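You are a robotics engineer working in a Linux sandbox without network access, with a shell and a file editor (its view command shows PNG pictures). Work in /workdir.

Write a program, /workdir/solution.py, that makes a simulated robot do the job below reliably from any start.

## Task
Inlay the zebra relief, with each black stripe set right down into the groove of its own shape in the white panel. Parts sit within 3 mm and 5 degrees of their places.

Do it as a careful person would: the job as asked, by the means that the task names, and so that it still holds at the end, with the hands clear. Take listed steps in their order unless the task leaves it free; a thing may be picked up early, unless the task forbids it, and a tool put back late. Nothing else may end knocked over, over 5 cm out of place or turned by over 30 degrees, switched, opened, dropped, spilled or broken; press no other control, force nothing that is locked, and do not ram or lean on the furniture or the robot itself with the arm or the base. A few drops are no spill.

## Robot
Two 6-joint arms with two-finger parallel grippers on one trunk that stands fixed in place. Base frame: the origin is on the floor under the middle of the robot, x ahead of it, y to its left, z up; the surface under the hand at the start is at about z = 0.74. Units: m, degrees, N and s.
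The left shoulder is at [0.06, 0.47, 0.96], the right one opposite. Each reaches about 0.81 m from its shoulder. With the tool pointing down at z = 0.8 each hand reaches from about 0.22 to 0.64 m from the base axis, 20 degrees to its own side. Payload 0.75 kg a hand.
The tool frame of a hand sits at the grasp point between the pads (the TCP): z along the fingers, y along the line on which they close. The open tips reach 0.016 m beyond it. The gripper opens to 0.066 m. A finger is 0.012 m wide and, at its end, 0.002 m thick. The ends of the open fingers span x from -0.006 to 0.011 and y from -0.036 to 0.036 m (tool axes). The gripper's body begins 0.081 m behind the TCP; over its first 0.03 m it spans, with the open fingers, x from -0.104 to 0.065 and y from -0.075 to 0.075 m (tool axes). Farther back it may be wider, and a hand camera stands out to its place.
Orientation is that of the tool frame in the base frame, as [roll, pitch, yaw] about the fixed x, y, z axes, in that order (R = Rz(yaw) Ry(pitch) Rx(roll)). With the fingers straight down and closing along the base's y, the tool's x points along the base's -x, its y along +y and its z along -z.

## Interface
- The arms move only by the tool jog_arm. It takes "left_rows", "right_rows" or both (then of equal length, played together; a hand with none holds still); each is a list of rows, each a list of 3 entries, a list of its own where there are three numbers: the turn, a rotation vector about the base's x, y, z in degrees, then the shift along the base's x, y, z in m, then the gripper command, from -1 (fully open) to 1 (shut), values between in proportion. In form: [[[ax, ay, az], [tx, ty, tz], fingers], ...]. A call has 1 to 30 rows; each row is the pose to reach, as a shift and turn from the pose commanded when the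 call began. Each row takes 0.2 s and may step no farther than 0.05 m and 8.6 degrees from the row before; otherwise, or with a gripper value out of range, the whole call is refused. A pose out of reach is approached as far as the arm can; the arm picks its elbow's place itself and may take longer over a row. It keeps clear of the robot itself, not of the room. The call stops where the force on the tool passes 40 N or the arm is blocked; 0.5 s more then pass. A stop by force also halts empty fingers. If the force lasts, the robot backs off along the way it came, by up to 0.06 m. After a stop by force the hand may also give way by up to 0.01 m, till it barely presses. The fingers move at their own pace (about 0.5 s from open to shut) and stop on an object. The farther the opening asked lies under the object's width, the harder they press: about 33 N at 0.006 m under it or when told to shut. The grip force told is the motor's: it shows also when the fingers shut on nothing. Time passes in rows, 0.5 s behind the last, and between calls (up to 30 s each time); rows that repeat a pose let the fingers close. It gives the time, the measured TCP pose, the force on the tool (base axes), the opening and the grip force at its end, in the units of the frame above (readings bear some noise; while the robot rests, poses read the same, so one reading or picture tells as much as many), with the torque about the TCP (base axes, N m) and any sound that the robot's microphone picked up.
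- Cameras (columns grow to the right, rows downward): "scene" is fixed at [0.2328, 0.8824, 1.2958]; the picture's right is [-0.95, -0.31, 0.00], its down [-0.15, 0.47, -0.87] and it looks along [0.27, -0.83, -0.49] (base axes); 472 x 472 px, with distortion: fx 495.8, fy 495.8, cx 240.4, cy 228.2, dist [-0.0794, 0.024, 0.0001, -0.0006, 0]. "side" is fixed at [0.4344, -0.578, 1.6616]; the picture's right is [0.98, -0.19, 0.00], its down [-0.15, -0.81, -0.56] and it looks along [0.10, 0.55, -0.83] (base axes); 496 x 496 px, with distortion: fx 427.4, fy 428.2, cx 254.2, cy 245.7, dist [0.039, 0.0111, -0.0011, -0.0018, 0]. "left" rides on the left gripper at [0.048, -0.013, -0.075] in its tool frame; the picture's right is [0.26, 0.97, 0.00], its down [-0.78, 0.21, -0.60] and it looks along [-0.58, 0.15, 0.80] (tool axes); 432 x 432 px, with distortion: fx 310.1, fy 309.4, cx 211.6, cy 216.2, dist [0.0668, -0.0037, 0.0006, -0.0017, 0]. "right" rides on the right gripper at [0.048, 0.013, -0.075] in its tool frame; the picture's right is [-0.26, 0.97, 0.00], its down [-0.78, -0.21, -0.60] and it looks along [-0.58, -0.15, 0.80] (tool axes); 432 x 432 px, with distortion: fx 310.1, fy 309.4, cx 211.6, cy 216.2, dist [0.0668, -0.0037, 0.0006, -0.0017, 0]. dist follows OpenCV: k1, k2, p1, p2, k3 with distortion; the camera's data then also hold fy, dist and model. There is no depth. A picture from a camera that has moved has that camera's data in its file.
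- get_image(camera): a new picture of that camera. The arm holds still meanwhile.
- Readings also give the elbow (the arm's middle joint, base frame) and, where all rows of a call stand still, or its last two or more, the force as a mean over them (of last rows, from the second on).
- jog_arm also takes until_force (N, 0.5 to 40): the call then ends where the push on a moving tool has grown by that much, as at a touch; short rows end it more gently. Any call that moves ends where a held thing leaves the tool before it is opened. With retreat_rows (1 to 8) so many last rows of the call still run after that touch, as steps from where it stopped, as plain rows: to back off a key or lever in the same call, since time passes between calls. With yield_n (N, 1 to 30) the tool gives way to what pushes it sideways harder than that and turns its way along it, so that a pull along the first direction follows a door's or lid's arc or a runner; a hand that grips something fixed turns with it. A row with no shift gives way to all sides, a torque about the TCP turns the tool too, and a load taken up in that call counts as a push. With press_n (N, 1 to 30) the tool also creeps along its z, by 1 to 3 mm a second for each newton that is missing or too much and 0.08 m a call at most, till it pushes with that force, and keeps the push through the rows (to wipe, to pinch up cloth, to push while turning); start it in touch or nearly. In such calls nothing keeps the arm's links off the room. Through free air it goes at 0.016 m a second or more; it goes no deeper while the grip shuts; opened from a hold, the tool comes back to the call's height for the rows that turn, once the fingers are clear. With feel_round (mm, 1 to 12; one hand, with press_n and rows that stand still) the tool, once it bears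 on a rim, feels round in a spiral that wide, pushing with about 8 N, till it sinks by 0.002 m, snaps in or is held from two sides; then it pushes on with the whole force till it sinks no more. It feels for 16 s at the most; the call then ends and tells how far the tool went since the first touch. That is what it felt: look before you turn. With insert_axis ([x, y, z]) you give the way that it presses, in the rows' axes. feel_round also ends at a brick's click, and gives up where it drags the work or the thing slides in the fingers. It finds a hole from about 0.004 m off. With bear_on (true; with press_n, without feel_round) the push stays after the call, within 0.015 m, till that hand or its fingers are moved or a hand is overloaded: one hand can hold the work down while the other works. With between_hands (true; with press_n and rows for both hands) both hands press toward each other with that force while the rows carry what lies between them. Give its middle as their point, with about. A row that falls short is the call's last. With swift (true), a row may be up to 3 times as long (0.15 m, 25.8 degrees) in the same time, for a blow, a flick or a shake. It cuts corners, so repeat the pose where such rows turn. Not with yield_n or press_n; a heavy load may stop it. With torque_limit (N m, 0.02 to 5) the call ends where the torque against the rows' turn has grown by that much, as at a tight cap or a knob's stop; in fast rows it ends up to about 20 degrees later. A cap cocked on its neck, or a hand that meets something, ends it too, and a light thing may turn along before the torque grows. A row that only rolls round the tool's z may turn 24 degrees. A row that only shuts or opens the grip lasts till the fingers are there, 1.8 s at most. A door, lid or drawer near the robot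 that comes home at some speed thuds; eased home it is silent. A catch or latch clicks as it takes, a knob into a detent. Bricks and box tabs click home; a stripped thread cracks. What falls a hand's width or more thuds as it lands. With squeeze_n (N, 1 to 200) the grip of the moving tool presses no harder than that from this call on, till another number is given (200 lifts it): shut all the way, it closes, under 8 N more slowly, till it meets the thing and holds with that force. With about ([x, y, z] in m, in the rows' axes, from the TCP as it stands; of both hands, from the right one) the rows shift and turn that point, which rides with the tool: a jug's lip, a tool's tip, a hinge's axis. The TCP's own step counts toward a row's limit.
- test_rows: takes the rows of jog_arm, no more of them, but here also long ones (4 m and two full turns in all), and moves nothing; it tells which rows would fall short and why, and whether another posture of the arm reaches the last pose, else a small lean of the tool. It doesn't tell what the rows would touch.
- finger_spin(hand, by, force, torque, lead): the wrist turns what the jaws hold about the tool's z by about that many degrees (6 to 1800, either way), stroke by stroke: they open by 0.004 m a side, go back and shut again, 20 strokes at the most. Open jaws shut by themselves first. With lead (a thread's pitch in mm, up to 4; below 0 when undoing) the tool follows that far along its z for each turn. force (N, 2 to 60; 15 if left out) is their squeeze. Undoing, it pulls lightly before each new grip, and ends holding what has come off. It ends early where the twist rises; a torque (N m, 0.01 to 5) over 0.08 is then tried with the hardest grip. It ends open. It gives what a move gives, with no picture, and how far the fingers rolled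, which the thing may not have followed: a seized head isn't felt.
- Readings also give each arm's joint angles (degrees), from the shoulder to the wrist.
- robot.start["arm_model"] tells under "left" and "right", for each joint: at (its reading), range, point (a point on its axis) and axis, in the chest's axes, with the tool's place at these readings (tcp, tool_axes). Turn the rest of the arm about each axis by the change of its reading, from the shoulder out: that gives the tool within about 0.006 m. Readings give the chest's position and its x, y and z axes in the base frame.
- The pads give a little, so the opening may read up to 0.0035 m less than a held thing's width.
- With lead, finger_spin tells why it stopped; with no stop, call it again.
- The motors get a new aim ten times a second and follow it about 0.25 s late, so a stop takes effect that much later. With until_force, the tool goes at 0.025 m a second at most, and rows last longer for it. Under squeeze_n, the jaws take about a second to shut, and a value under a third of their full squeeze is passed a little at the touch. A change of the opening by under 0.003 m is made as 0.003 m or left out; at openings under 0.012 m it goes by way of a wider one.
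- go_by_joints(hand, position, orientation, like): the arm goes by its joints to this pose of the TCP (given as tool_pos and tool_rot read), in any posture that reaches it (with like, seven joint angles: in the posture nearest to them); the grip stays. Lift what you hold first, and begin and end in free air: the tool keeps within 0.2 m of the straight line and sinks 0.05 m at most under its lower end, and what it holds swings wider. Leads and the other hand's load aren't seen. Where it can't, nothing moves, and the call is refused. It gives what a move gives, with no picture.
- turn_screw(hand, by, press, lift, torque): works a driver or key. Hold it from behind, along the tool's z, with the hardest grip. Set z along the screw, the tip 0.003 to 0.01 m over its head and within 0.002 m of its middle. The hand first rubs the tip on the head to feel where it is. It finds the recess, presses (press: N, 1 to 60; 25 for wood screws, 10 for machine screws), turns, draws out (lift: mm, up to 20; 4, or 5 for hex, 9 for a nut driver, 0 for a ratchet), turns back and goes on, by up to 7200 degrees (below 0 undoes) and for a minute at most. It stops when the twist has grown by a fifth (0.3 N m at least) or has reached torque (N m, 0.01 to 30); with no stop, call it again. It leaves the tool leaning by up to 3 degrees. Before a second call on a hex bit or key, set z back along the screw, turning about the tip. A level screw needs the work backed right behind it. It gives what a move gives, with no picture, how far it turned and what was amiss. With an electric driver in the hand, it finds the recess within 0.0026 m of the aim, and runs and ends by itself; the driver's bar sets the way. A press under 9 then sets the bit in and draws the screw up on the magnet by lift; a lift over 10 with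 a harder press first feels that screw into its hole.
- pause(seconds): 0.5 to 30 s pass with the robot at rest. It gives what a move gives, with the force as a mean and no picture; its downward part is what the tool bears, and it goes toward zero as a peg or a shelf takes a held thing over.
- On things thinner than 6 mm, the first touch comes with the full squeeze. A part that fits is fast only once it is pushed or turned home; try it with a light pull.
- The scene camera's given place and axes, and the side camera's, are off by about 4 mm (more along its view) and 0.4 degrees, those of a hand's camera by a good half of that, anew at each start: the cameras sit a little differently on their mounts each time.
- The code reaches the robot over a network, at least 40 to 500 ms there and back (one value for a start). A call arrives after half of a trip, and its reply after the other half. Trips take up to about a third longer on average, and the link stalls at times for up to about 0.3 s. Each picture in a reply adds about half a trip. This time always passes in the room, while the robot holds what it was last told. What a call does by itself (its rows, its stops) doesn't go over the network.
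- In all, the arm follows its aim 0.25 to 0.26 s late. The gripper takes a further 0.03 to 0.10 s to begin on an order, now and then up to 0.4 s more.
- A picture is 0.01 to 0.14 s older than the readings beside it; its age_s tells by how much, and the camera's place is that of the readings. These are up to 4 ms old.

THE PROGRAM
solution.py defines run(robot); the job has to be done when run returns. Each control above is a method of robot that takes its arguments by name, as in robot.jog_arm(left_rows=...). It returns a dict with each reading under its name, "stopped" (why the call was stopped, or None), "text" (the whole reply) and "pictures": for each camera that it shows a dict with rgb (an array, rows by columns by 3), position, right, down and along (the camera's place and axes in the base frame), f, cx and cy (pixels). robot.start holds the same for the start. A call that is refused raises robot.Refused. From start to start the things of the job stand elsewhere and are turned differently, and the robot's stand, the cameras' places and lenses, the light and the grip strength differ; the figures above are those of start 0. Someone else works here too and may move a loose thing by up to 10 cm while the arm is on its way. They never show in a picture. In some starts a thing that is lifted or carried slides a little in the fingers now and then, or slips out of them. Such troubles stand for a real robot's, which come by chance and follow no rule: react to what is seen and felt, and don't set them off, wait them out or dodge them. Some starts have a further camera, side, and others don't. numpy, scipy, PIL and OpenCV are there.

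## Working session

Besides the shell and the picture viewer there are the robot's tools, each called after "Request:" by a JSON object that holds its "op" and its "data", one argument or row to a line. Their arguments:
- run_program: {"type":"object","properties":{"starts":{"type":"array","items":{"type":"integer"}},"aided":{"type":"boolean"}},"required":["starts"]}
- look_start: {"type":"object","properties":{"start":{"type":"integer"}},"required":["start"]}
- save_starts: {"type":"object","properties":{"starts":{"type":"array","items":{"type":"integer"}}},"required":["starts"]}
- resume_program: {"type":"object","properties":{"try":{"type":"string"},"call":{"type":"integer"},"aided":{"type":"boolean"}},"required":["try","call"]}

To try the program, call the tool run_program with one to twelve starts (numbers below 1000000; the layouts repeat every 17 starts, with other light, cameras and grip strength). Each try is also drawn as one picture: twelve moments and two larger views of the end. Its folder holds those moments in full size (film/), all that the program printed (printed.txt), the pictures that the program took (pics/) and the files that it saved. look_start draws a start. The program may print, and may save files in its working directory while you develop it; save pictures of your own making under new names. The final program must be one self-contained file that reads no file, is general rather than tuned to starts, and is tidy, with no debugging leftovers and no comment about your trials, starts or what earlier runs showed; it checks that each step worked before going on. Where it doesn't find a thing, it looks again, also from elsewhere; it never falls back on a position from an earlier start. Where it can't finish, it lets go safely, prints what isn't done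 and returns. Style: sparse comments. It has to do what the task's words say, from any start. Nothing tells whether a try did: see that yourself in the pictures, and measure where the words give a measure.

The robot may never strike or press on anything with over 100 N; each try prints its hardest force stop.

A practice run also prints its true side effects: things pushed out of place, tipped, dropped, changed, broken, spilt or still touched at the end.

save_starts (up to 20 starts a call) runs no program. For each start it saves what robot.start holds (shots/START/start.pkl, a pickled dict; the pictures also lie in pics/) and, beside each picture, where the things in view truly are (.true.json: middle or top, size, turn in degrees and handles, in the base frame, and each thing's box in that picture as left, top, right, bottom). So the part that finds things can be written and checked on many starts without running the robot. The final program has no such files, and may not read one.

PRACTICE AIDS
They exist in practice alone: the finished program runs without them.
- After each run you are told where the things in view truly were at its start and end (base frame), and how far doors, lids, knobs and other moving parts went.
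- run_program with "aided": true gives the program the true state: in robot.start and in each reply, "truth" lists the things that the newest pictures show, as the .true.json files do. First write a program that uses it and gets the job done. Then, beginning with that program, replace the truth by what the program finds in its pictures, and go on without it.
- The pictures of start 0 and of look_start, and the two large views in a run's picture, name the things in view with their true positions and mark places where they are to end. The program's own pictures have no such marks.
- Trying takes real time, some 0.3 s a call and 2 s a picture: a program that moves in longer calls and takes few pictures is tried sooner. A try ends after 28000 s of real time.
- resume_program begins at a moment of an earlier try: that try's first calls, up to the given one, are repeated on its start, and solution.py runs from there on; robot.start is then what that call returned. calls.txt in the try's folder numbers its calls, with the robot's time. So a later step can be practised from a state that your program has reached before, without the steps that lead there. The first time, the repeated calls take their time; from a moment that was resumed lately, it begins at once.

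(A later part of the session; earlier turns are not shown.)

View /workdir/view/t.png

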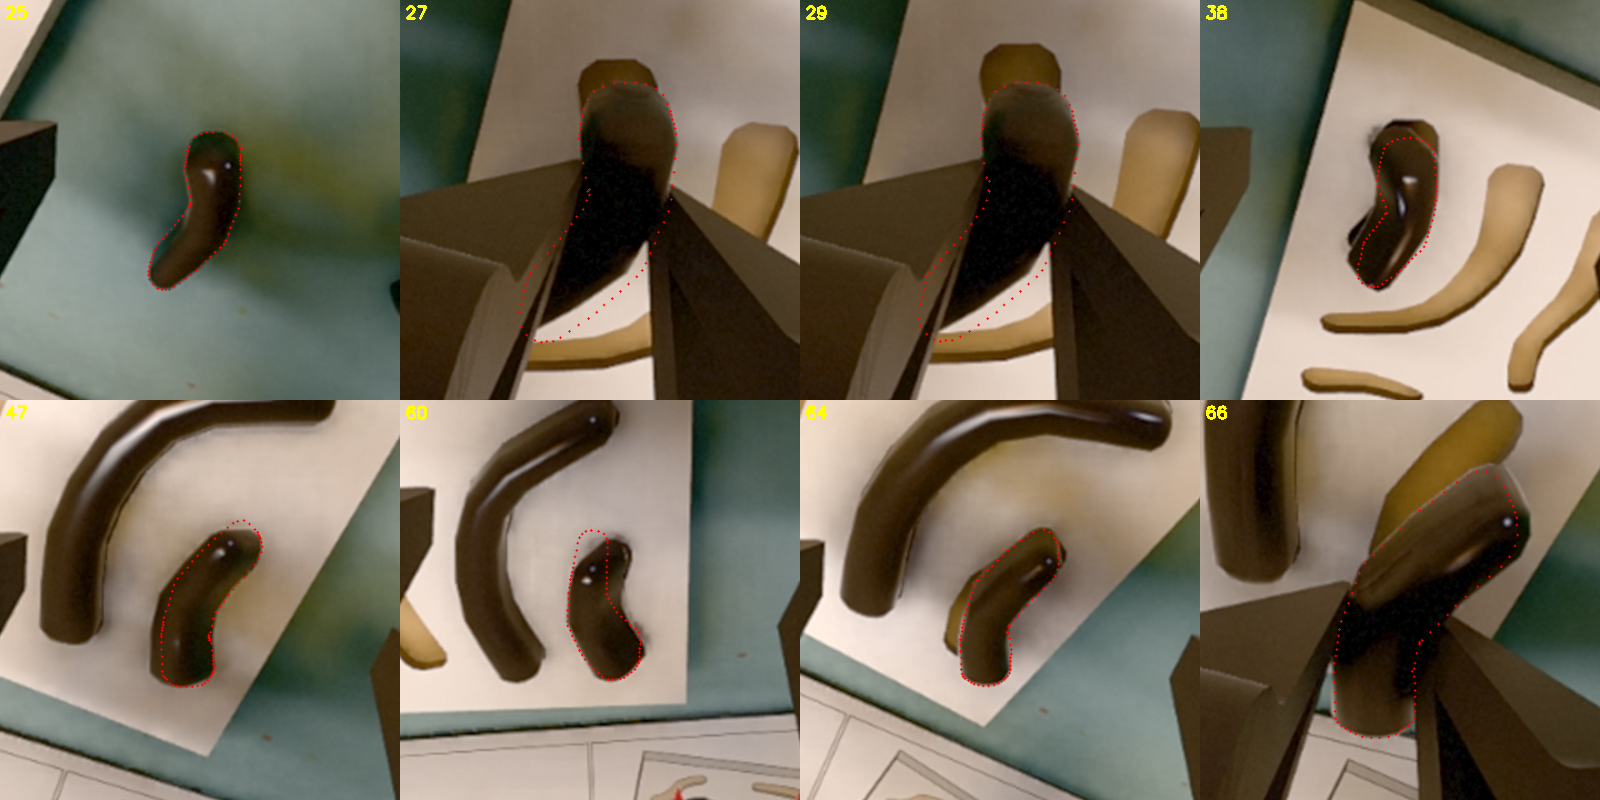

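```bash
cd /workdir; ls; wc -l src/*.py; cat build.py; cat src/a_geom.py src/b_kit.py
```

```text
build.py
dev
pics
runs
shots
solution.py
src
start0
view
   94 src/a_geom.py
  153 src/b_kit.py
  276 src/c_vision.py
   73 src/d_kin.py
  183 src/e_arm.py
  136 src/f_plan.py
  198 src/g_eyes.py
  268 src/h_work.py
 1381 total
import sys,glob
mode=sys.argv[1]; extra=sys.argv[2:]
files=sorted(glob.glob('src/[a-z]_*.py'))
s=''.join(open(f).read() for f in files)
if mode=='final':
    s=''.join(l for l in s.splitlines(True) if '#DBG' not in l)
else:
    s=s.replace('import cv2\n','import cv2, pickle, time\nLOG=[]\nimport numpy as np\nnp.set_printoptions(suppress=True,linewidth=200,precision=2)\n',1)
    s+=''.join(open(f).read() for f in extra)
open('solution.py','w').write(s); compile(s,'solution.py','exec'); print(len(s.splitlines()),'lines')
from collections import Counter, namedtuple
from copy import copy

import cv2
import numpy as np
from scipy import ndimage, optimize
from scipy.spatial import cKDTree
from scipy.spatial.transform import Rotation

MM = 0.001
DEG = np.pi / 180
UP = np.array([0.0, 0.0, 1.0])
TABLE = 0.74
CRUISE = TABLE + 0.065
MOVES, VIEWS, QUALITY, NOTES = [], [], {}, []  #DBG
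def note(*a): NOTES.append((MOVES[-1][-1] if MOVES else 0, len(VIEWS), *a))  #DBG


# ---------------------------------------------------------------- geometry

def frame(R=np.eye(3), p=(0, 0, 0)):
    R, p = np.asarray(R, float), np.asarray(p, float)
    T = np.zeros(np.broadcast_shapes(R.shape[:-2], p.shape[:-1]) + (4, 4))
    T[..., :3, :3], T[..., :3, 3], T[..., 3, 3] = R, p, 1
    return T


def shift(x=0.0, y=0.0, z=0.0):
    return frame(p=(x, y, z))


def turn(axis, angle):
    """Rotation (or rotations) about x, y or z, given as 0, 1 or 2."""
    angle = np.asarray(angle, float)
    T = np.zeros(angle.shape + (4, 4)) + np.eye(4)
    i, j = (axis + 1) % 3, (axis + 2) % 3
    T[..., i, i] = T[..., j, j] = np.cos(angle)
    T[..., j, i], T[..., i, j] = np.sin(angle), -np.sin(angle)
    return T


def flat(x, y, yaw, z):
    return shift(x, y, z) @ turn(2, yaw)


def level(T, z):
    return flat(*T[:2, 3], heading(T), z)


def inverse(T):
    R = np.swapaxes(T[..., :3, :3], -1, -2)
    return frame(R, -(R @ T[..., :3, 3:])[..., 0])


def apply(T, points):
    return points @ np.swapaxes(T[..., :3, :3], -1, -2) + T[..., None, :3, 3]


def twist(v):
    return frame(Rotation.from_rotvec(v[:3]).as_matrix(), v[3:])


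def untwist(T):
    return np.r_[Rotation.from_matrix(T[:3, :3]).as_rotvec(), T[:3, 3]]


def heading(T):
    return np.arctan2(T[1, 0], T[0, 0])


def norm(v):
    return np.linalg.norm(v, axis=-1)


def unit(v):
    return v / (norm(v)[..., None] + 1e-12)


def downward(position, yaw, lean=0.0, tilt=0.0):
    """Tool pointing down, its camera behind it as seen along yaw; lean swings the tips forward, tilt sideways."""
    return frame(p=position) @ turn(2, yaw) @ turn(0, tilt) @ turn(1, np.pi - np.asarray(lean))


def attitude(T):
    """Yaw, lean and tilt of a tool that points roughly down."""
    return np.array([np.arctan2(-T[0, 1], T[1, 1]), np.arctan2(-T[2, 0], -T[2, 2]), np.arcsin(T[2, 1])])


def wrapped(angle):
    return (angle + np.pi) % (2 * np.pi) - np.pi


def raised(T, height):
    return shift(z=height) @ T


# ---------------------------------------------------------------- the kit

# Centre lines of the grooves (x, y in mm from the middle of the panel's top), wide end first.
CENTRE_LINES = [
    [87.51, 126.09, 77.79, 121.58, 67.25, 120.33, 56.16, 123.91, 47.67, 127.65],
    [87.22, 91.75, 74.36, 87.66, 62.42, 85.15, 49.75, 85.80, 37.45, 88.76, 26.26, 94.33, 17.75, 103.58, 12.06,
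     114.86, 6.83, 126.45],
    [87.09, 55.90, 75.09, 52.89, 63.06, 50.48, 50.81, 50.44, 38.48, 52.80, 26.49, 53.99, 14.81, 50.83, 3.70,
     45.55],
    [87.02, 21.04, 74.44, 18.52, 62.95, 16.20, 51.92, 13.58, 40.67, 10.94, 29.42, 6.97, 20.00, -0.01, 13.01,
     -9.42, 8.28, -20.18, 6.65, -31.55, 6.24, -43.89],
    [60.10, -125.38, 55.14, -113.73, 50.08, -101.93, 46.38, -89.64, 43.70, -77.14, 42.27, -64.29, 43.49, -51.68,
     48.08, -39.74, 55.45, -29.24, 65.51, -21.60, 77.03, -17.64, 90.04, -14.24],
    [89.35, -55.45, 80.85, -64.01, 78.68, -75.69, 81.41, -87.51, 86.42, -98.56, 93.57, -108.56],
    [22.00, -125.41, 17.95, -116.54, 13.78, -105.34, 11.27, -93.85, 9.67, -83.91],
    [-28.23, 124.42, -24.41, 115.26, -21.10, 104.59, -20.71, 93.46, -21.74, 83.92],
    [-15.80, -125.34, -20.97, -112.86, -24.96, -100.94, -27.10, -88.19, -27.90, -75.03, -28.05, -62.43, -27.99,
     -50.34, -27.90, -38.16, -27.33, -25.58, -25.81, -12.87, -22.66, -0.66, -18.26, 12.14],
    [-63.89, 124.61, -57.48, 112.16, -53.74, 99.52, -54.82, 85.54, -55.07, 72.63, -49.57, 60.42, -42.07, 49.37],
    [-58.97, 15.12, -61.55, 3.43, -63.00, -8.16, -62.05, -19.95, -60.40, -31.42, -60.28, -43.06, -62.32, -54.49,
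     -65.18, -66.01],
    [-58.48, -125.63, -64.79, -114.04, -74.71, -105.82, -86.31, -99.75, -92.50, -88.37, -95.84, -75.82],
    [-91.44, 87.11, -89.57, 73.59, -89.03, 61.49, -90.59, 48.98, -92.82, 36.89, -94.25, 24.71, -94.95, 12.56,
     -95.40, 0.41, -95.84, -12.02],
]
PANEL_HALF = np.array([0.115, 0.150])
PANEL_TOP = TABLE + 0.022
DEPTH, PLAY = 5 * MM, 1.08 * MM


def ribs(index, inset=0.0):
    """Middles, cross directions and half widths of the sections along a groove, its rounded ends included."""
    line = np.reshape(CENTRE_LINES[index], (-1, 2)) * MM
    along = unit(np.gradient(line, axis=0))
    head, tail = np.array([5.68, 3.64]) * MM, np.array([3.01, 4.73]) * MM
    middle = np.vstack([line[0] - np.outer(head - inset * np.array([0.85, 0.45]), along[0]), line,
                        line[-1] + np.outer(tail - inset * np.array([0.25, 0.75]), along[-1])])
    across = np.pad(along, ((2, 2), (0, 0)), "edge")[:, ::-1] * [-1, 1]
    half = np.r_[3.87, 7.04, np.linspace(8.75, 5.68, len(line)), 4.51, 2.42] * MM
    return middle, across, half - inset * np.r_[1, 0.9, np.ones(len(line)), 0.85, 0.35]


def along_ring(corners, step):
    """Points along a counter-clockwise polygon, with their outward normals."""
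    points, normals = [], []
    for a, b in zip(corners, np.roll(corners, -1, 0)):
        n = max(1, round(norm(b - a) / step))
        points.append(a + np.outer((np.arange(n) + 0.5) / n, b - a))
        normals.append(np.tile(unit(b - a)[::-1] * [1, -1], (n, 1)))
    return np.vstack(points), np.vstack(normals)


def lifted(points, z=0.0):
    return np.c_[points, np.full(len(points), z)]


def groove(index):
    middle, across, half = ribs(index)
    return np.vstack([middle - half[:, None] * across, (middle + half[:, None] * across)[::-1]])


GROOVES = [groove(i) for i in range(len(CENTRE_LINES))]
BORDER = PANEL_HALF * [[1, 1], [-1, 1], [-1, -1], [1, -1]]


class Panel:
    """The edges of the panel's white top and the silhouettes of the inlaid stripes; normals point to the white."""
    glint, inverted = 0.0, 0.0

    def __init__(self, inlaid=None, without=None):
        self.inlaid = {index: pose for index, pose in (inlaid or {}).items() if index != without}
        rings = [along_ring(ring, 2.5 * MM) for index, ring in enumerate(GROOVES)
                 if index not in self.inlaid and index != without]
        self.points, self.normals = (lifted(np.vstack(part)) for part in zip(*rings, along_ring(BORDER[::-1], 4 * MM)))

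    def outline(self, view, pose):
        covered = view.draw([solid for i, T in self.inlaid.items() for solid in STRIPES[i].solids(pose @ T)])
        clear = ~view.at(covered, view.project(apply(pose, self.points - MM * self.normals)))
        parts = [(self.points[clear], np.cross(UP, self.normals[clear]), self.normals[clear])]
        for index, T in self.inlaid.items():
            points, tangents, normals = SUNKEN[index].outline(view, pose @ T, covered)
            parts.append((apply(T, points[::2]), tangents[::2] @ T[:3, :3].T, normals[::2] @ T[:3, :3].T))
        points, tangents, normals = map(np.vstack, zip(*parts))
        clear = ~view.at(covered, view.project(apply(pose, points + 2 * MM * normals)))
        return points[clear], tangents[clear], normals[clear]


class Stripe:
    """A stripe in the panel's axes, its underside at z = 0; its outline is its silhouette above `floor`."""
    glint, inverted = 1.6 * MM, 0.6

    def __init__(self, index, floor=-1.0):
        self.floor = floor
        middle, across, half = ribs(index, PLAY)
        top = np.r_[13, 16, np.linspace(18, 17.5, len(half) - 4), 16, 13] * MM
        dome = np.pad(np.linspace(4.9, 3.7, len(half) - 4), 2, "edge") * MM
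        ys = np.outer(half, [1, 1, 0.88, 0.55, 0, -0.55, -0.88, -1, -1])
        zs = np.pad(top[:, None] - np.outer(dome, [1, 0.5, 0.13, 0, 0.13, 0.5, 1]), ((0, 0), (1, 1)))
        self.centre = np.r_[np.average(middle[2:-2], 0, half[2:-2]), 0]
        self.line, self.half = lifted(middle) - self.centre, half
        self.sections = np.dstack([middle[:, None] + ys[..., None] * across[:, None], zs]) - self.centre
        self.ring = np.vstack([self.sections[:, 0], self.sections[::-1, -1]])
        self.rim = lifted(along_ring(self.ring[:, :2], 4 * MM)[0], 15 * MM)
        self.seat = shift(*self.centre[:2], -DEPTH)
        self.trace()

    def trace(self):
        v, w = self.sections, np.roll(self.sections, -1, 1)
        faces = unit(np.cross(v[1:] - w[:-1], v[:-1] - w[1:]))
        ends = [np.broadcast_to(unit(v[i].mean(0) * [1, 1, 0] - v[j].mean(0) * [1, 1, 0]), v[:1].shape)
                for i, j in ((0, 1), (-1, -2))]
        ringed = np.vstack([ends[0], faces, ends[1]])
        groups = [(v[:-1], v[1:], faces, np.roll(faces, 1, 1)), (v, w, ringed[1:], ringed[:-1])]
        a, b, left, right = (np.vstack([part.reshape(-1, 3) for part in parts]) for parts in zip(*groups))
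        count = np.ceil(norm(b - a) / (2.5 * MM)).astype(int)
        edge = np.repeat(np.arange(len(a)), count)
        share = np.concatenate([(np.arange(n) + 0.5) / n for n in count])
        self.points = a[edge] + share[:, None] * (b - a)[edge]
        self.tangents, self.faces = unit(b - a)[edge], np.stack([left[edge], right[edge]])

    def solids(self, pose):
        placed = apply(pose, self.sections)
        return np.concatenate([placed[:-1], placed[1:]], 1)

    def outline(self, view, pose, covered=None):
        eye = (inverse(pose) @ view.pose)[:3, 3]
        facing = (self.faces * (eye - self.points)).sum(2) > 0
        rim = (facing[0] != facing[1]) & (self.points[:, 2] > self.floor)
        points, tangents, outward = self.points[rim], self.tangents[rim], self.faces[:, rim].sum(0)
        aside = unit(np.cross(tangents, eye - points))
        aside *= np.sign((aside * outward).sum(1))[:, None]
        beside = points + aside * 1.5 * norm(eye - points)[:, None] / view.focal[0]
        covered = view.draw(self.solids(pose)) if covered is None else covered
        clear = ~view.at(covered, view.project(apply(pose, beside)))
        return points[clear], tangents[clear], aside[clear]


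STRIPES = [Stripe(i) for i in range(len(GROOVES))]
SUNKEN = [Stripe(i, DEPTH + 2 * MM) for i in range(len(GROOVES))]

FINGER = np.array([[7.8, 0.4, 16], [-3.3, 0.4, 16], [7.8, 2.2, 16], [-3.3, 2.2, 16],
                   [22.5, 6.5, -52], [-21, 5.2, -55], [22, 32, -52], [-21, 32, -55]]) * MM
KNUCKLE = np.array([[x, y, z] for y in (7, 32)
                    for x, z in ((19, -38), (24.5, -44), (27, -52), (24, -60), (0, -65), (0, -38))]) * MM
BODY = np.array([[x, y, z] for z in (-81, -125) for x, y in
                 ((-104, -45), (-104, 45), (-45, -75), (-45, 75), (45, -75), (45, 75), (70, -45), (70, 45))]) * MM
TIP = np.array([2.3, 0, 16]) * MM


def fingers(opening, parts=(FINGER, KNUCKLE)):
    return [(part + [0, opening / 2, 0]) * [1, side, 1] for side in (1, -1) for part in parts]
```

```bash
cd /workdir; cat src/c_vision.py src/d_kin.py
```

```text
# ---------------------------------------------------------------- vision

def sample(image, uv):
    if not uv.size:
        return np.zeros(uv.shape[:-1] + image.shape[2:])
    return cv2.remap(image, uv.astype(np.float32), None, cv2.INTER_LINEAR, borderMode=cv2.BORDER_REPLICATE)


def camera_pose(picture):
    u, _, vt = np.linalg.svd(np.column_stack([picture["right"], picture["down"], picture["along"]]))
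    return frame(u @ vt, picture["position"])


class View:
    def __init__(self, picture):
        self.rgb = np.asarray(picture["rgb"], np.float32)
        self.focal = np.array([picture["f"], picture.get("fy", picture["f"])])
        self.centre = np.array([picture["cx"], picture["cy"]])
        self.dist = np.array(picture.get("dist", np.zeros(5)), float)
        self.pose = camera_pose(picture)
        self.hand = np.zeros(self.rgb.shape[:2], bool)
        self.dulled = {}

    def pixels(self, local):
        depth = np.maximum(local[..., 2], 2 * MM)
        x, y = local[..., 0] / depth, local[..., 1] / depth
        r = np.minimum(x * x + y * y, 1.5)
        k1, k2, p1, p2, k3 = self.dist
        gain = 1 + r * (k1 + r * (k2 + r * k3))
        xy = np.clip(x * y, -1, 1)
        uv = np.stack([x * gain + 2 * p1 * xy + p2 * (r + 2 * np.minimum(x * x, r)),
                       y * gain + 2 * p2 * xy + p1 * (r + 2 * np.minimum(y * y, r))], -1)
        return np.clip(uv * self.focal + self.centre, -2e4, 2e4)

    def project(self, points):
        return self.pixels((points - self.pose[:3, 3]) @ self.pose[:3, :3])

    def inside(self, uv, margin=0):
        return ((uv >= margin) & (uv <= np.array(self.hand.shape[::-1]) - 1 - margin)).all(-1)

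    def at(self, mask, uv):
        """The mask's values at these pixels; true beyond the picture."""
        ij = np.clip(np.round(uv).astype(int), 0, np.array(mask.shape[::-1]) - 1)
        return mask[ij[..., 1], ij[..., 0]] | ~self.inside(uv, 1)

    def worth(self, points):
        """How well points are shown: from near and from above."""
        ray = self.pose[:3, 3] - points
        return np.maximum(ray[..., 2], 0) ** 4 / norm(ray) ** 6 / 10

    def draw(self, solids, grow=0):
        """The pixels covered by convex solids, each given by its corners."""
        mask = np.zeros(self.hand.shape, np.uint8)
        for corners in solids:
            hull = cv2.convexHull(np.round(self.project(corners) * 8).astype(np.int32))
            cv2.fillConvexPoly(mask, hull, 1, shift=3)
        return cv2.dilate(mask, disc(grow)) > 0

    def hiding(self, poses, grow):
        """The pixels covered by the hand or by stripes at these poses."""
        return self.hand | self.draw([solid for i, T in poses.items() for solid in STRIPES[i].solids(T)], grow)

    def edges(self, uv, normal, reach, glint, inverted):
        """How far along each normal the best step in colour lies, and whether there is one.

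        Highlights up to the radius `glint` are ignored; a step from light to dark counts by the share `inverted`.
        """
        if glint not in self.dulled:
            self.dulled[glint] = cv2.morphologyEx(self.rgb, cv2.MORPH_OPEN, disc(glint))
        steps = np.arange(-np.ceil(reach) - 4, np.ceil(reach) + 4.1, 0.5)
        at, aside = uv[:, None] + steps[:, None] * normal[:, None], normal[:, None, ::-1] * [1, -1]
        line = sum(sample(self.dulled[glint], at + d * aside) for d in (-1.5, 0, 1.5)) / 3
        rise = line[:, 4:] - line[:, :-4]
        sharp = rise[:, 4:-4] - (rise[:, 8:] + rise[:, :-8]) / 2
        strength = np.where((sharp * rise[:, 4:-4]).sum(-1) > 0, norm(sharp) / np.sqrt(3), 0)
        peak, light, steps = strength[:, 1:-1], line[:, 7:-7].mean(-1), steps[7:-7]
        score = np.where(sharp[:, 1:-1].sum(-1) > 0, 1, inverted) * np.sqrt(peak / (light + 25))
        score *= (peak >= strength[:, 2:]) & (peak > strength[:, :-2]) & (peak > 3 + 0.04 * light)
        rows, best = np.arange(len(uv)), (score * np.exp(-0.5 * (steps / reach) ** 2)).argmax(1)
        a, b, c = (strength[rows, best + i] for i in range(3))
        return steps[best] + 0.25 * (a - c) / np.minimum(a - 2 * b + c, -1e-6) + EDGE_BIAS, score[rows, best] > 0


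EDGE_BIAS = 0.2


class Fit:
    """The pose of a model whose outline lies on the edges in the views.

    `spread` tells how far it may stray from `guess`: turns about and shifts along its own axes.
    """

    def __init__(self, model, views, guess, spread, reaches, hidden=None, start=None):
        self.pose = guess if start is None else start
        hidden = hidden or [view.hand for view in views]
        prior = np.diag(1 / np.square(spread))
        for reach in reaches:
            parts = [self.measure(model, view, mask, reach) for view, mask in zip(views, hidden)]
            slope, offset, found, width, blur = (np.concatenate(part) for part in zip(*parts))
            strayed, step = untwist(inverse(guess) @ self.pose), np.zeros(6)
            for _ in range(4):
                weight = found / (1 + ((offset - slope @ step) / width) ** 2) ** 2 / (2 * width) ** 2
                self.information = slope.T @ (slope * weight[:, None]) + prior
                step = np.linalg.solve(self.information, slope.T @ (weight * offset) - prior @ strayed)
            self.pose = self.pose @ twist(step)
        misses = (np.abs(offset - slope @ step) / blur)[found]
        self.count = int((misses < 1.7).sum())
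        self.share = self.count / max(len(found), 1)
        self.quality = np.exp(-0.5 * misses ** 2).sum() / (len(found) + 3)

    def measure(self, model, view, hidden, reach):
        points, tangents, outward = model.outline(view, self.pose)
        to_camera = inverse(view.pose) @ self.pose
        local = apply(to_camera, points)
        uv = view.pixels(local)
        slopes = np.stack([view.pixels(local + 1e-5 * axis) - uv for axis in to_camera[:3, :3].T], -1) / 1e-5
        normal = unit(np.einsum("nij,nj->ni", slopes, tangents))[:, ::-1] * [1, -1]
        gradient = np.einsum("ni,nij->nj", normal, slopes)
        facing = np.sign((gradient * outward).sum(1))[:, None]
        normal, gradient = normal * facing, gradient * facing
        usable = view.inside(uv, 3) & ~view.at(hidden, uv + 2.5 * normal) & ~view.at(view.hand, uv)
        points, uv, normal, gradient = points[usable], uv[usable], normal[usable], gradient[usable]
        scale = view.focal[0] / max(np.median(local[usable, 2]), 0.05) if usable.any() else 0
        pixels = np.clip(reach * scale, 2, 30)
        offset, found = view.edges(uv, normal, pixels, round(model.glint * scale * (reach > 3 * MM)), model.inverted)
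        width, blur = np.outer([pixels / 3, np.hypot(0.55, 0.2 * MM * scale)], np.ones(len(uv)))
        return np.c_[np.cross(points, gradient), gradient], offset, found, width, blur


def spread(tilt, yaw, slide, rise):
    return np.array([tilt * DEG, tilt * DEG, yaw * DEG, slide * MM, slide * MM, rise * MM])


def grid(x, y, z):
    return np.stack(np.broadcast_arrays(x[:, None], y[None], z), -1)


def relief(image, valid):
    blur = lambda a: cv2.GaussianBlur(a.astype(np.float32), (0, 0), 2.5)
    return (np.clip(image - blur(image * valid) / (blur(valid) + 1e-6), -0.3, 0.3) * valid).astype(np.float32)


def panel_guesses(view, yaws, cell=4 * MM):
    """Likely poses of the panel, by matching its pattern against the picture seen from above."""
    xs, ys = np.arange(0.1, 0.9, cell), np.arange(-0.5, 0.6, cell)
    uv = view.project(grid(xs, ys, PANEL_TOP))
    valid = ~view.at(view.hand, uv)
    seen = relief(np.log(sample(view.rgb, uv)[..., 2] + 10), valid)
    half = int(norm(PANEL_HALF) / cell) + 3
    found = []
    for yaw in yaws:
        pattern = np.zeros((2 * half + 1,) * 2, np.uint8)
        for rings, value in (([BORDER], 255), (GROOVES, 0)):
            rings = [(ring @ turn(2, yaw)[:2, :2].T / cell + half)[:, ::-1] * 16 for ring in rings]
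            cv2.fillPoly(pattern, [np.round(ring).astype(np.int32) for ring in rings], value, cv2.LINE_AA, 4)
        pattern = relief(pattern / 300, np.ones(pattern.shape))
        match = cv2.filter2D(seen, -1, pattern, borderType=cv2.BORDER_CONSTANT)
        i, j = np.unravel_index(match.argmax(), match.shape)
        found.append((match[i, j], flat(xs[i], ys[j], yaw, PANEL_TOP)))
    return [pose for _, pose in sorted(found, key=lambda f: -f[0])[:4]]


def track_panel(view, guess, model=Panel(), leeway=spread(4, 5, 20, 10)):
    fit = Fit(model, [view], guess, leeway, np.array([9, 9, 7, 7, 5, 5, 3, 2, 1, 0.6]) * MM)
    fit.good = fit.count > 60 and fit.share > 0.7
    return fit


def find_panel(view, yaws, *how):
    return max((track_panel(view, guess, *how) for guess in panel_guesses(view, yaws)), key=lambda fit: fit.count)


def on_panel(panel, points, margin=0.0):
    return (np.abs(apply(inverse(panel), points)[..., :2]) < PANEL_HALF + margin).all(-1)


def disc(radius):
    return cv2.getStructuringElement(cv2.MORPH_ELLIPSE, (2 * radius + 1, 2 * radius + 1))


class Plan:
    """The views merged into a plan of the table: +1 where something narrow and black lies, -1 where not."""
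    CELL = 2.5 * MM

    def __init__(self, views, panel, low, high):
        self.xs, self.ys = (np.arange(a, b, self.CELL) for a, b in zip(low, high))
        self.points = grid(self.xs, self.ys, 0.0)
        self.points[..., 2] = np.where(on_panel(panel, self.points), PANEL_TOP + 6 * MM, TABLE + 9 * MM)
        total, weights, bar = 0.0, 0.02, np.where(on_panel(panel, self.points, -3 * MM), 1.3, 0.65)
        for view in views:
            uv = view.project(self.points)
            weight = ~view.at(view.hand, uv) * view.worth(self.points)
            light = np.log(sample(view.rgb[..., :2].max(-1), uv) + 8)
            light = cv2.morphologyEx(light, cv2.MORPH_OPEN, disc(1))
            depth = cv2.morphologyEx(light, cv2.MORPH_BLACKHAT, disc(9))
            total, weights = total + weight * np.clip((depth - bar) / 0.3, -1, 1), weights + weight
        self.black = (total / weights).astype(np.float32)
        self.claimed = np.zeros(self.black.shape, np.uint8)

    def footprint(self, index, pose, shape):
        mask = np.zeros(shape, np.uint8)
        ring = apply(pose, STRIPES[index].ring)[:, 1::-1] / self.CELL
        return cv2.fillPoly(mask, [np.round(ring * 16).astype(np.int32)], 1, shift=4)

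    def claim(self, index, pose):
        """Takes a stripe's black off the plan, unless another stripe has claimed it."""
        mask = self.footprint(index, shift(-self.xs[0], -self.ys[0]) @ pose, self.black.shape)
        if (mask & self.claimed).sum() > 0.25 * mask.sum():
            return False
        self.claimed |= mask
        self.black[cv2.dilate(mask, disc(2)) > 0] = -1
        return True

    def guesses(self, index, count):
        """The poses at which a stripe's footprint covers the most black."""
        half = int(norm(STRIPES[index].ring).max() / self.CELL) + 4
        found = []
        for yaw in np.arange(0, 360, 6) * DEG:
            inner = self.footprint(index, flat(half * self.CELL, half * self.CELL, yaw, 0), (2 * half + 1,) * 2)
            outer = cv2.dilate(inner, disc(3)) - cv2.dilate(inner, disc(1))
            match = cv2.filter2D(self.black, -1, inner / inner.sum() - outer / outer.sum()) / 2
            for i, j in np.argwhere((match > 0.4) & (match == cv2.dilate(match, disc(4)))):
                found.append((match[i, j], self.points[i, j], yaw))
        kept = []
        for score, point, yaw in sorted(found, key=lambda f: -f[0]):
            if len(kept) < count and all(norm(point - p) > 20 * MM or abs(wrapped(yaw - y)) > 1 for s, p, y in kept):
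                kept.append((score, point, yaw))
        return [flat(*point[:2], yaw, point[2] - 9 * MM) for _, point, yaw in kept]


def fit_stripe(index, views, guess):
    """How well a stripe fits near a guess and its pose there, from the few views that show it best."""
    on_table = guess[2, 3] < TABLE + 8 * MM
    model, leeway = (STRIPES[index], spread(0.3, 8, 6, 0.5)) if on_table else (SUNKEN[index], spread(3, 8, 6, 2))
    points = apply(guess, STRIPES[index].line + 9 * MM * UP)
    shown = np.array([(~view.at(view.hand, view.project(points))).mean() for view in views])
    worth = shown ** 4 * [view.worth(guess[:3, 3]) for view in views] + 1e-9
    best = [i for i in np.argsort(worth)[::-1][:3] if worth[i] >= 0.25 * worth.max()]
    fits = [Fit(model, [views[i]], guess, leeway, STRIPE_REACHES) for i in best]
    quality = np.array([fit.quality for fit in fits])
    return np.average(quality, weights=worth[best] ** 0.5), fits[np.argmax(quality ** 4 * worth[best])].pose


STRIPE_REACHES = np.array([5, 3.5, 2.5, 1.5, 1, 0.7]) * MM


def fit_seated(index, views, seat, hidden):
    """A stripe's pose about its groove, be it right down, on the rim or up at one end."""
    stripe = SUNKEN[index]
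    chord = stripe.line[-1] - stripe.line[0]
    pitch = np.r_[np.cross(UP, chord) * DEPTH / norm(chord) ** 2, 0, 0, 0]
    starts = [seat, raised(seat, DEPTH), *(raised(seat, DEPTH / 2) @ twist(way * pitch) for way in (1, -1))]
    fits = []
    for start in starts:
        fits.append(Fit(stripe, views, start, spread(3, 3, 2, 2), STRIPE_REACHES[1:], hidden))
        if fits[0].quality > 0.8:
            break
    fit = max(fits, key=lambda fit: fit.quality)
    fit.off = off = apply(inverse(seat) @ fit.pose, stripe.line) - stripe.line
    fit.good = fit.share > 0.72 and np.abs(off[:, 2]).max() < 1.8 * MM and norm(off[:, :2]).max() < 2.2 * MM
    return fit


def identify(views, plan, wanted):
    """Poses of the wanted stripes; the surest matches claim their black first."""
    found = {}
    for bar in (0.78, 0.68, 0.55):
        fits = [(*fit_stripe(index, views, guess), index)
                for index in sorted(wanted - set(found)) for guess in plan.guesses(index, 6)]
        for quality, pose, index in sorted(fits, key=lambda fit: -fit[0]):
            if quality > bar and index not in found and plan.claim(index, pose):
                found[index] = pose
                QUALITY[index] = quality, fits  #DBG
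    return found


# ---------------------------------------------------------------- arms

UPPER_ARM, FOREARM, HAND, CRANK = 0.3059, 0.300, 0.1997, 11.31 * DEG
BASE_FRONT, BASE_TOP, OPEN = 0.18, 0.86, 66 * MM
SIGN = {"left": -1, "right": 1}
LOWEST = np.array([-170, -95, 32, -170, 10, -171]) * DEG
HIGHEST = np.array([170, 69, 170, 170, 122, 171]) * DEG


def shoulder(side):
    return np.array([0.06, -0.47 * SIGN[side], 0.96])


def forward(side, q):
    s = SIGN[side]
    upper = frame(p=shoulder(side)) @ turn(2, s * q[..., 0]) @ turn(1, q[..., 1] + CRANK) @ shift(z=UPPER_ARM)
    wrist = upper @ turn(1, q[..., 2] - CRANK) @ shift(z=FOREARM)
    return wrist @ turn(2, s * q[..., 3]) @ turn(1, q[..., 4]) @ turn(2, s * q[..., 5]) @ shift(z=HAND)


def joints(side, T):
    """Elbow-up joint angles for a tool pose (or poses); the arm is stretched toward one beyond reach."""
    s = SIGN[side]
    w = T[..., :3, 3] - HAND * T[..., :3, 2] - shoulder(side)
    d = np.clip(norm(w), 0.01, UPPER_ARM + FOREARM - 1e-9)
    waist = np.arctan2(w[..., 1], w[..., 0])
    slope = np.arctan2(norm(w[..., :2]), w[..., 2])
    upper = slope - np.arccos((UPPER_ARM ** 2 + d * d - FOREARM ** 2) / (2 * UPPER_ARM * d)) - CRANK
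    fore = slope + np.arccos((FOREARM ** 2 + d * d - UPPER_ARM ** 2) / (2 * FOREARM * d))
    M = turn(1, -fore) @ turn(2, -waist) @ T
    return np.stack([s * waist, upper, fore - upper, s * np.arctan2(M[..., 1, 2], M[..., 0, 2]),
                     np.arccos(np.clip(M[..., 2, 2], -1, 1)), s * np.arctan2(M[..., 2, 1], -M[..., 2, 0])], -1)


class Calibration:
    """Joint offsets and the true seats of an arm and its camera, learnt from views of the panel."""
    SPREAD = np.r_[np.array([1.5, 1, 1, 3, 3, 3]) * DEG, spread(0.3, 0.3, 12, 6), spread(0.25, 0.25, 2.5, 2.5)]

    def __init__(self, side, mount):
        self.side, self.drawn_mount = side, mount
        self.adopt(np.zeros(18))

    def adopt(self, values):
        self.values, self.offsets = values, values[:6]
        self.seat = shift(*shoulder(self.side)) @ twist(values[6:12]) @ shift(*-shoulder(self.side))
        self.mount = twist(values[12:]) @ self.drawn_mount

    def tool(self, q):
        return self.seat @ forward(self.side, q + self.offsets)

    def joints(self, tool):
        return joints(self.side, inverse(self.seat) @ tool) - self.offsets

    def learn(self, sightings, panel):
        """Fits sightings of the panel, which lies at the given pose; returns the mean squared miss in sigmas."""
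        q, seen, weight = map(np.array, zip(*sightings))

        def misses(scaled):
            self.adopt(scaled * self.SPREAD)
            error = inverse(self.tool(q) @ self.mount @ seen) @ panel
            error = np.c_[Rotation.from_matrix(error[:, :3, :3]).as_rotvec(), error[:, :3, 3]]
            return np.einsum("nij,nj->ni", weight, error).ravel()

        best = optimize.least_squares(lambda x: np.r_[misses(x), x], self.values / self.SPREAD)
        return np.mean(misses(best.x) ** 2)


def sighting(view, fit):
    """Joint readings, the panel's pose in the camera's frame and the weight that it deserves."""
    doubt = np.linalg.inv(fit.information) + np.diag(spread(0.03, 0.03, 0.15, 0.15) ** 2)
    return view.q, inverse(view.pose) @ fit.pose, np.linalg.cholesky(np.linalg.inv(doubt)).T
```

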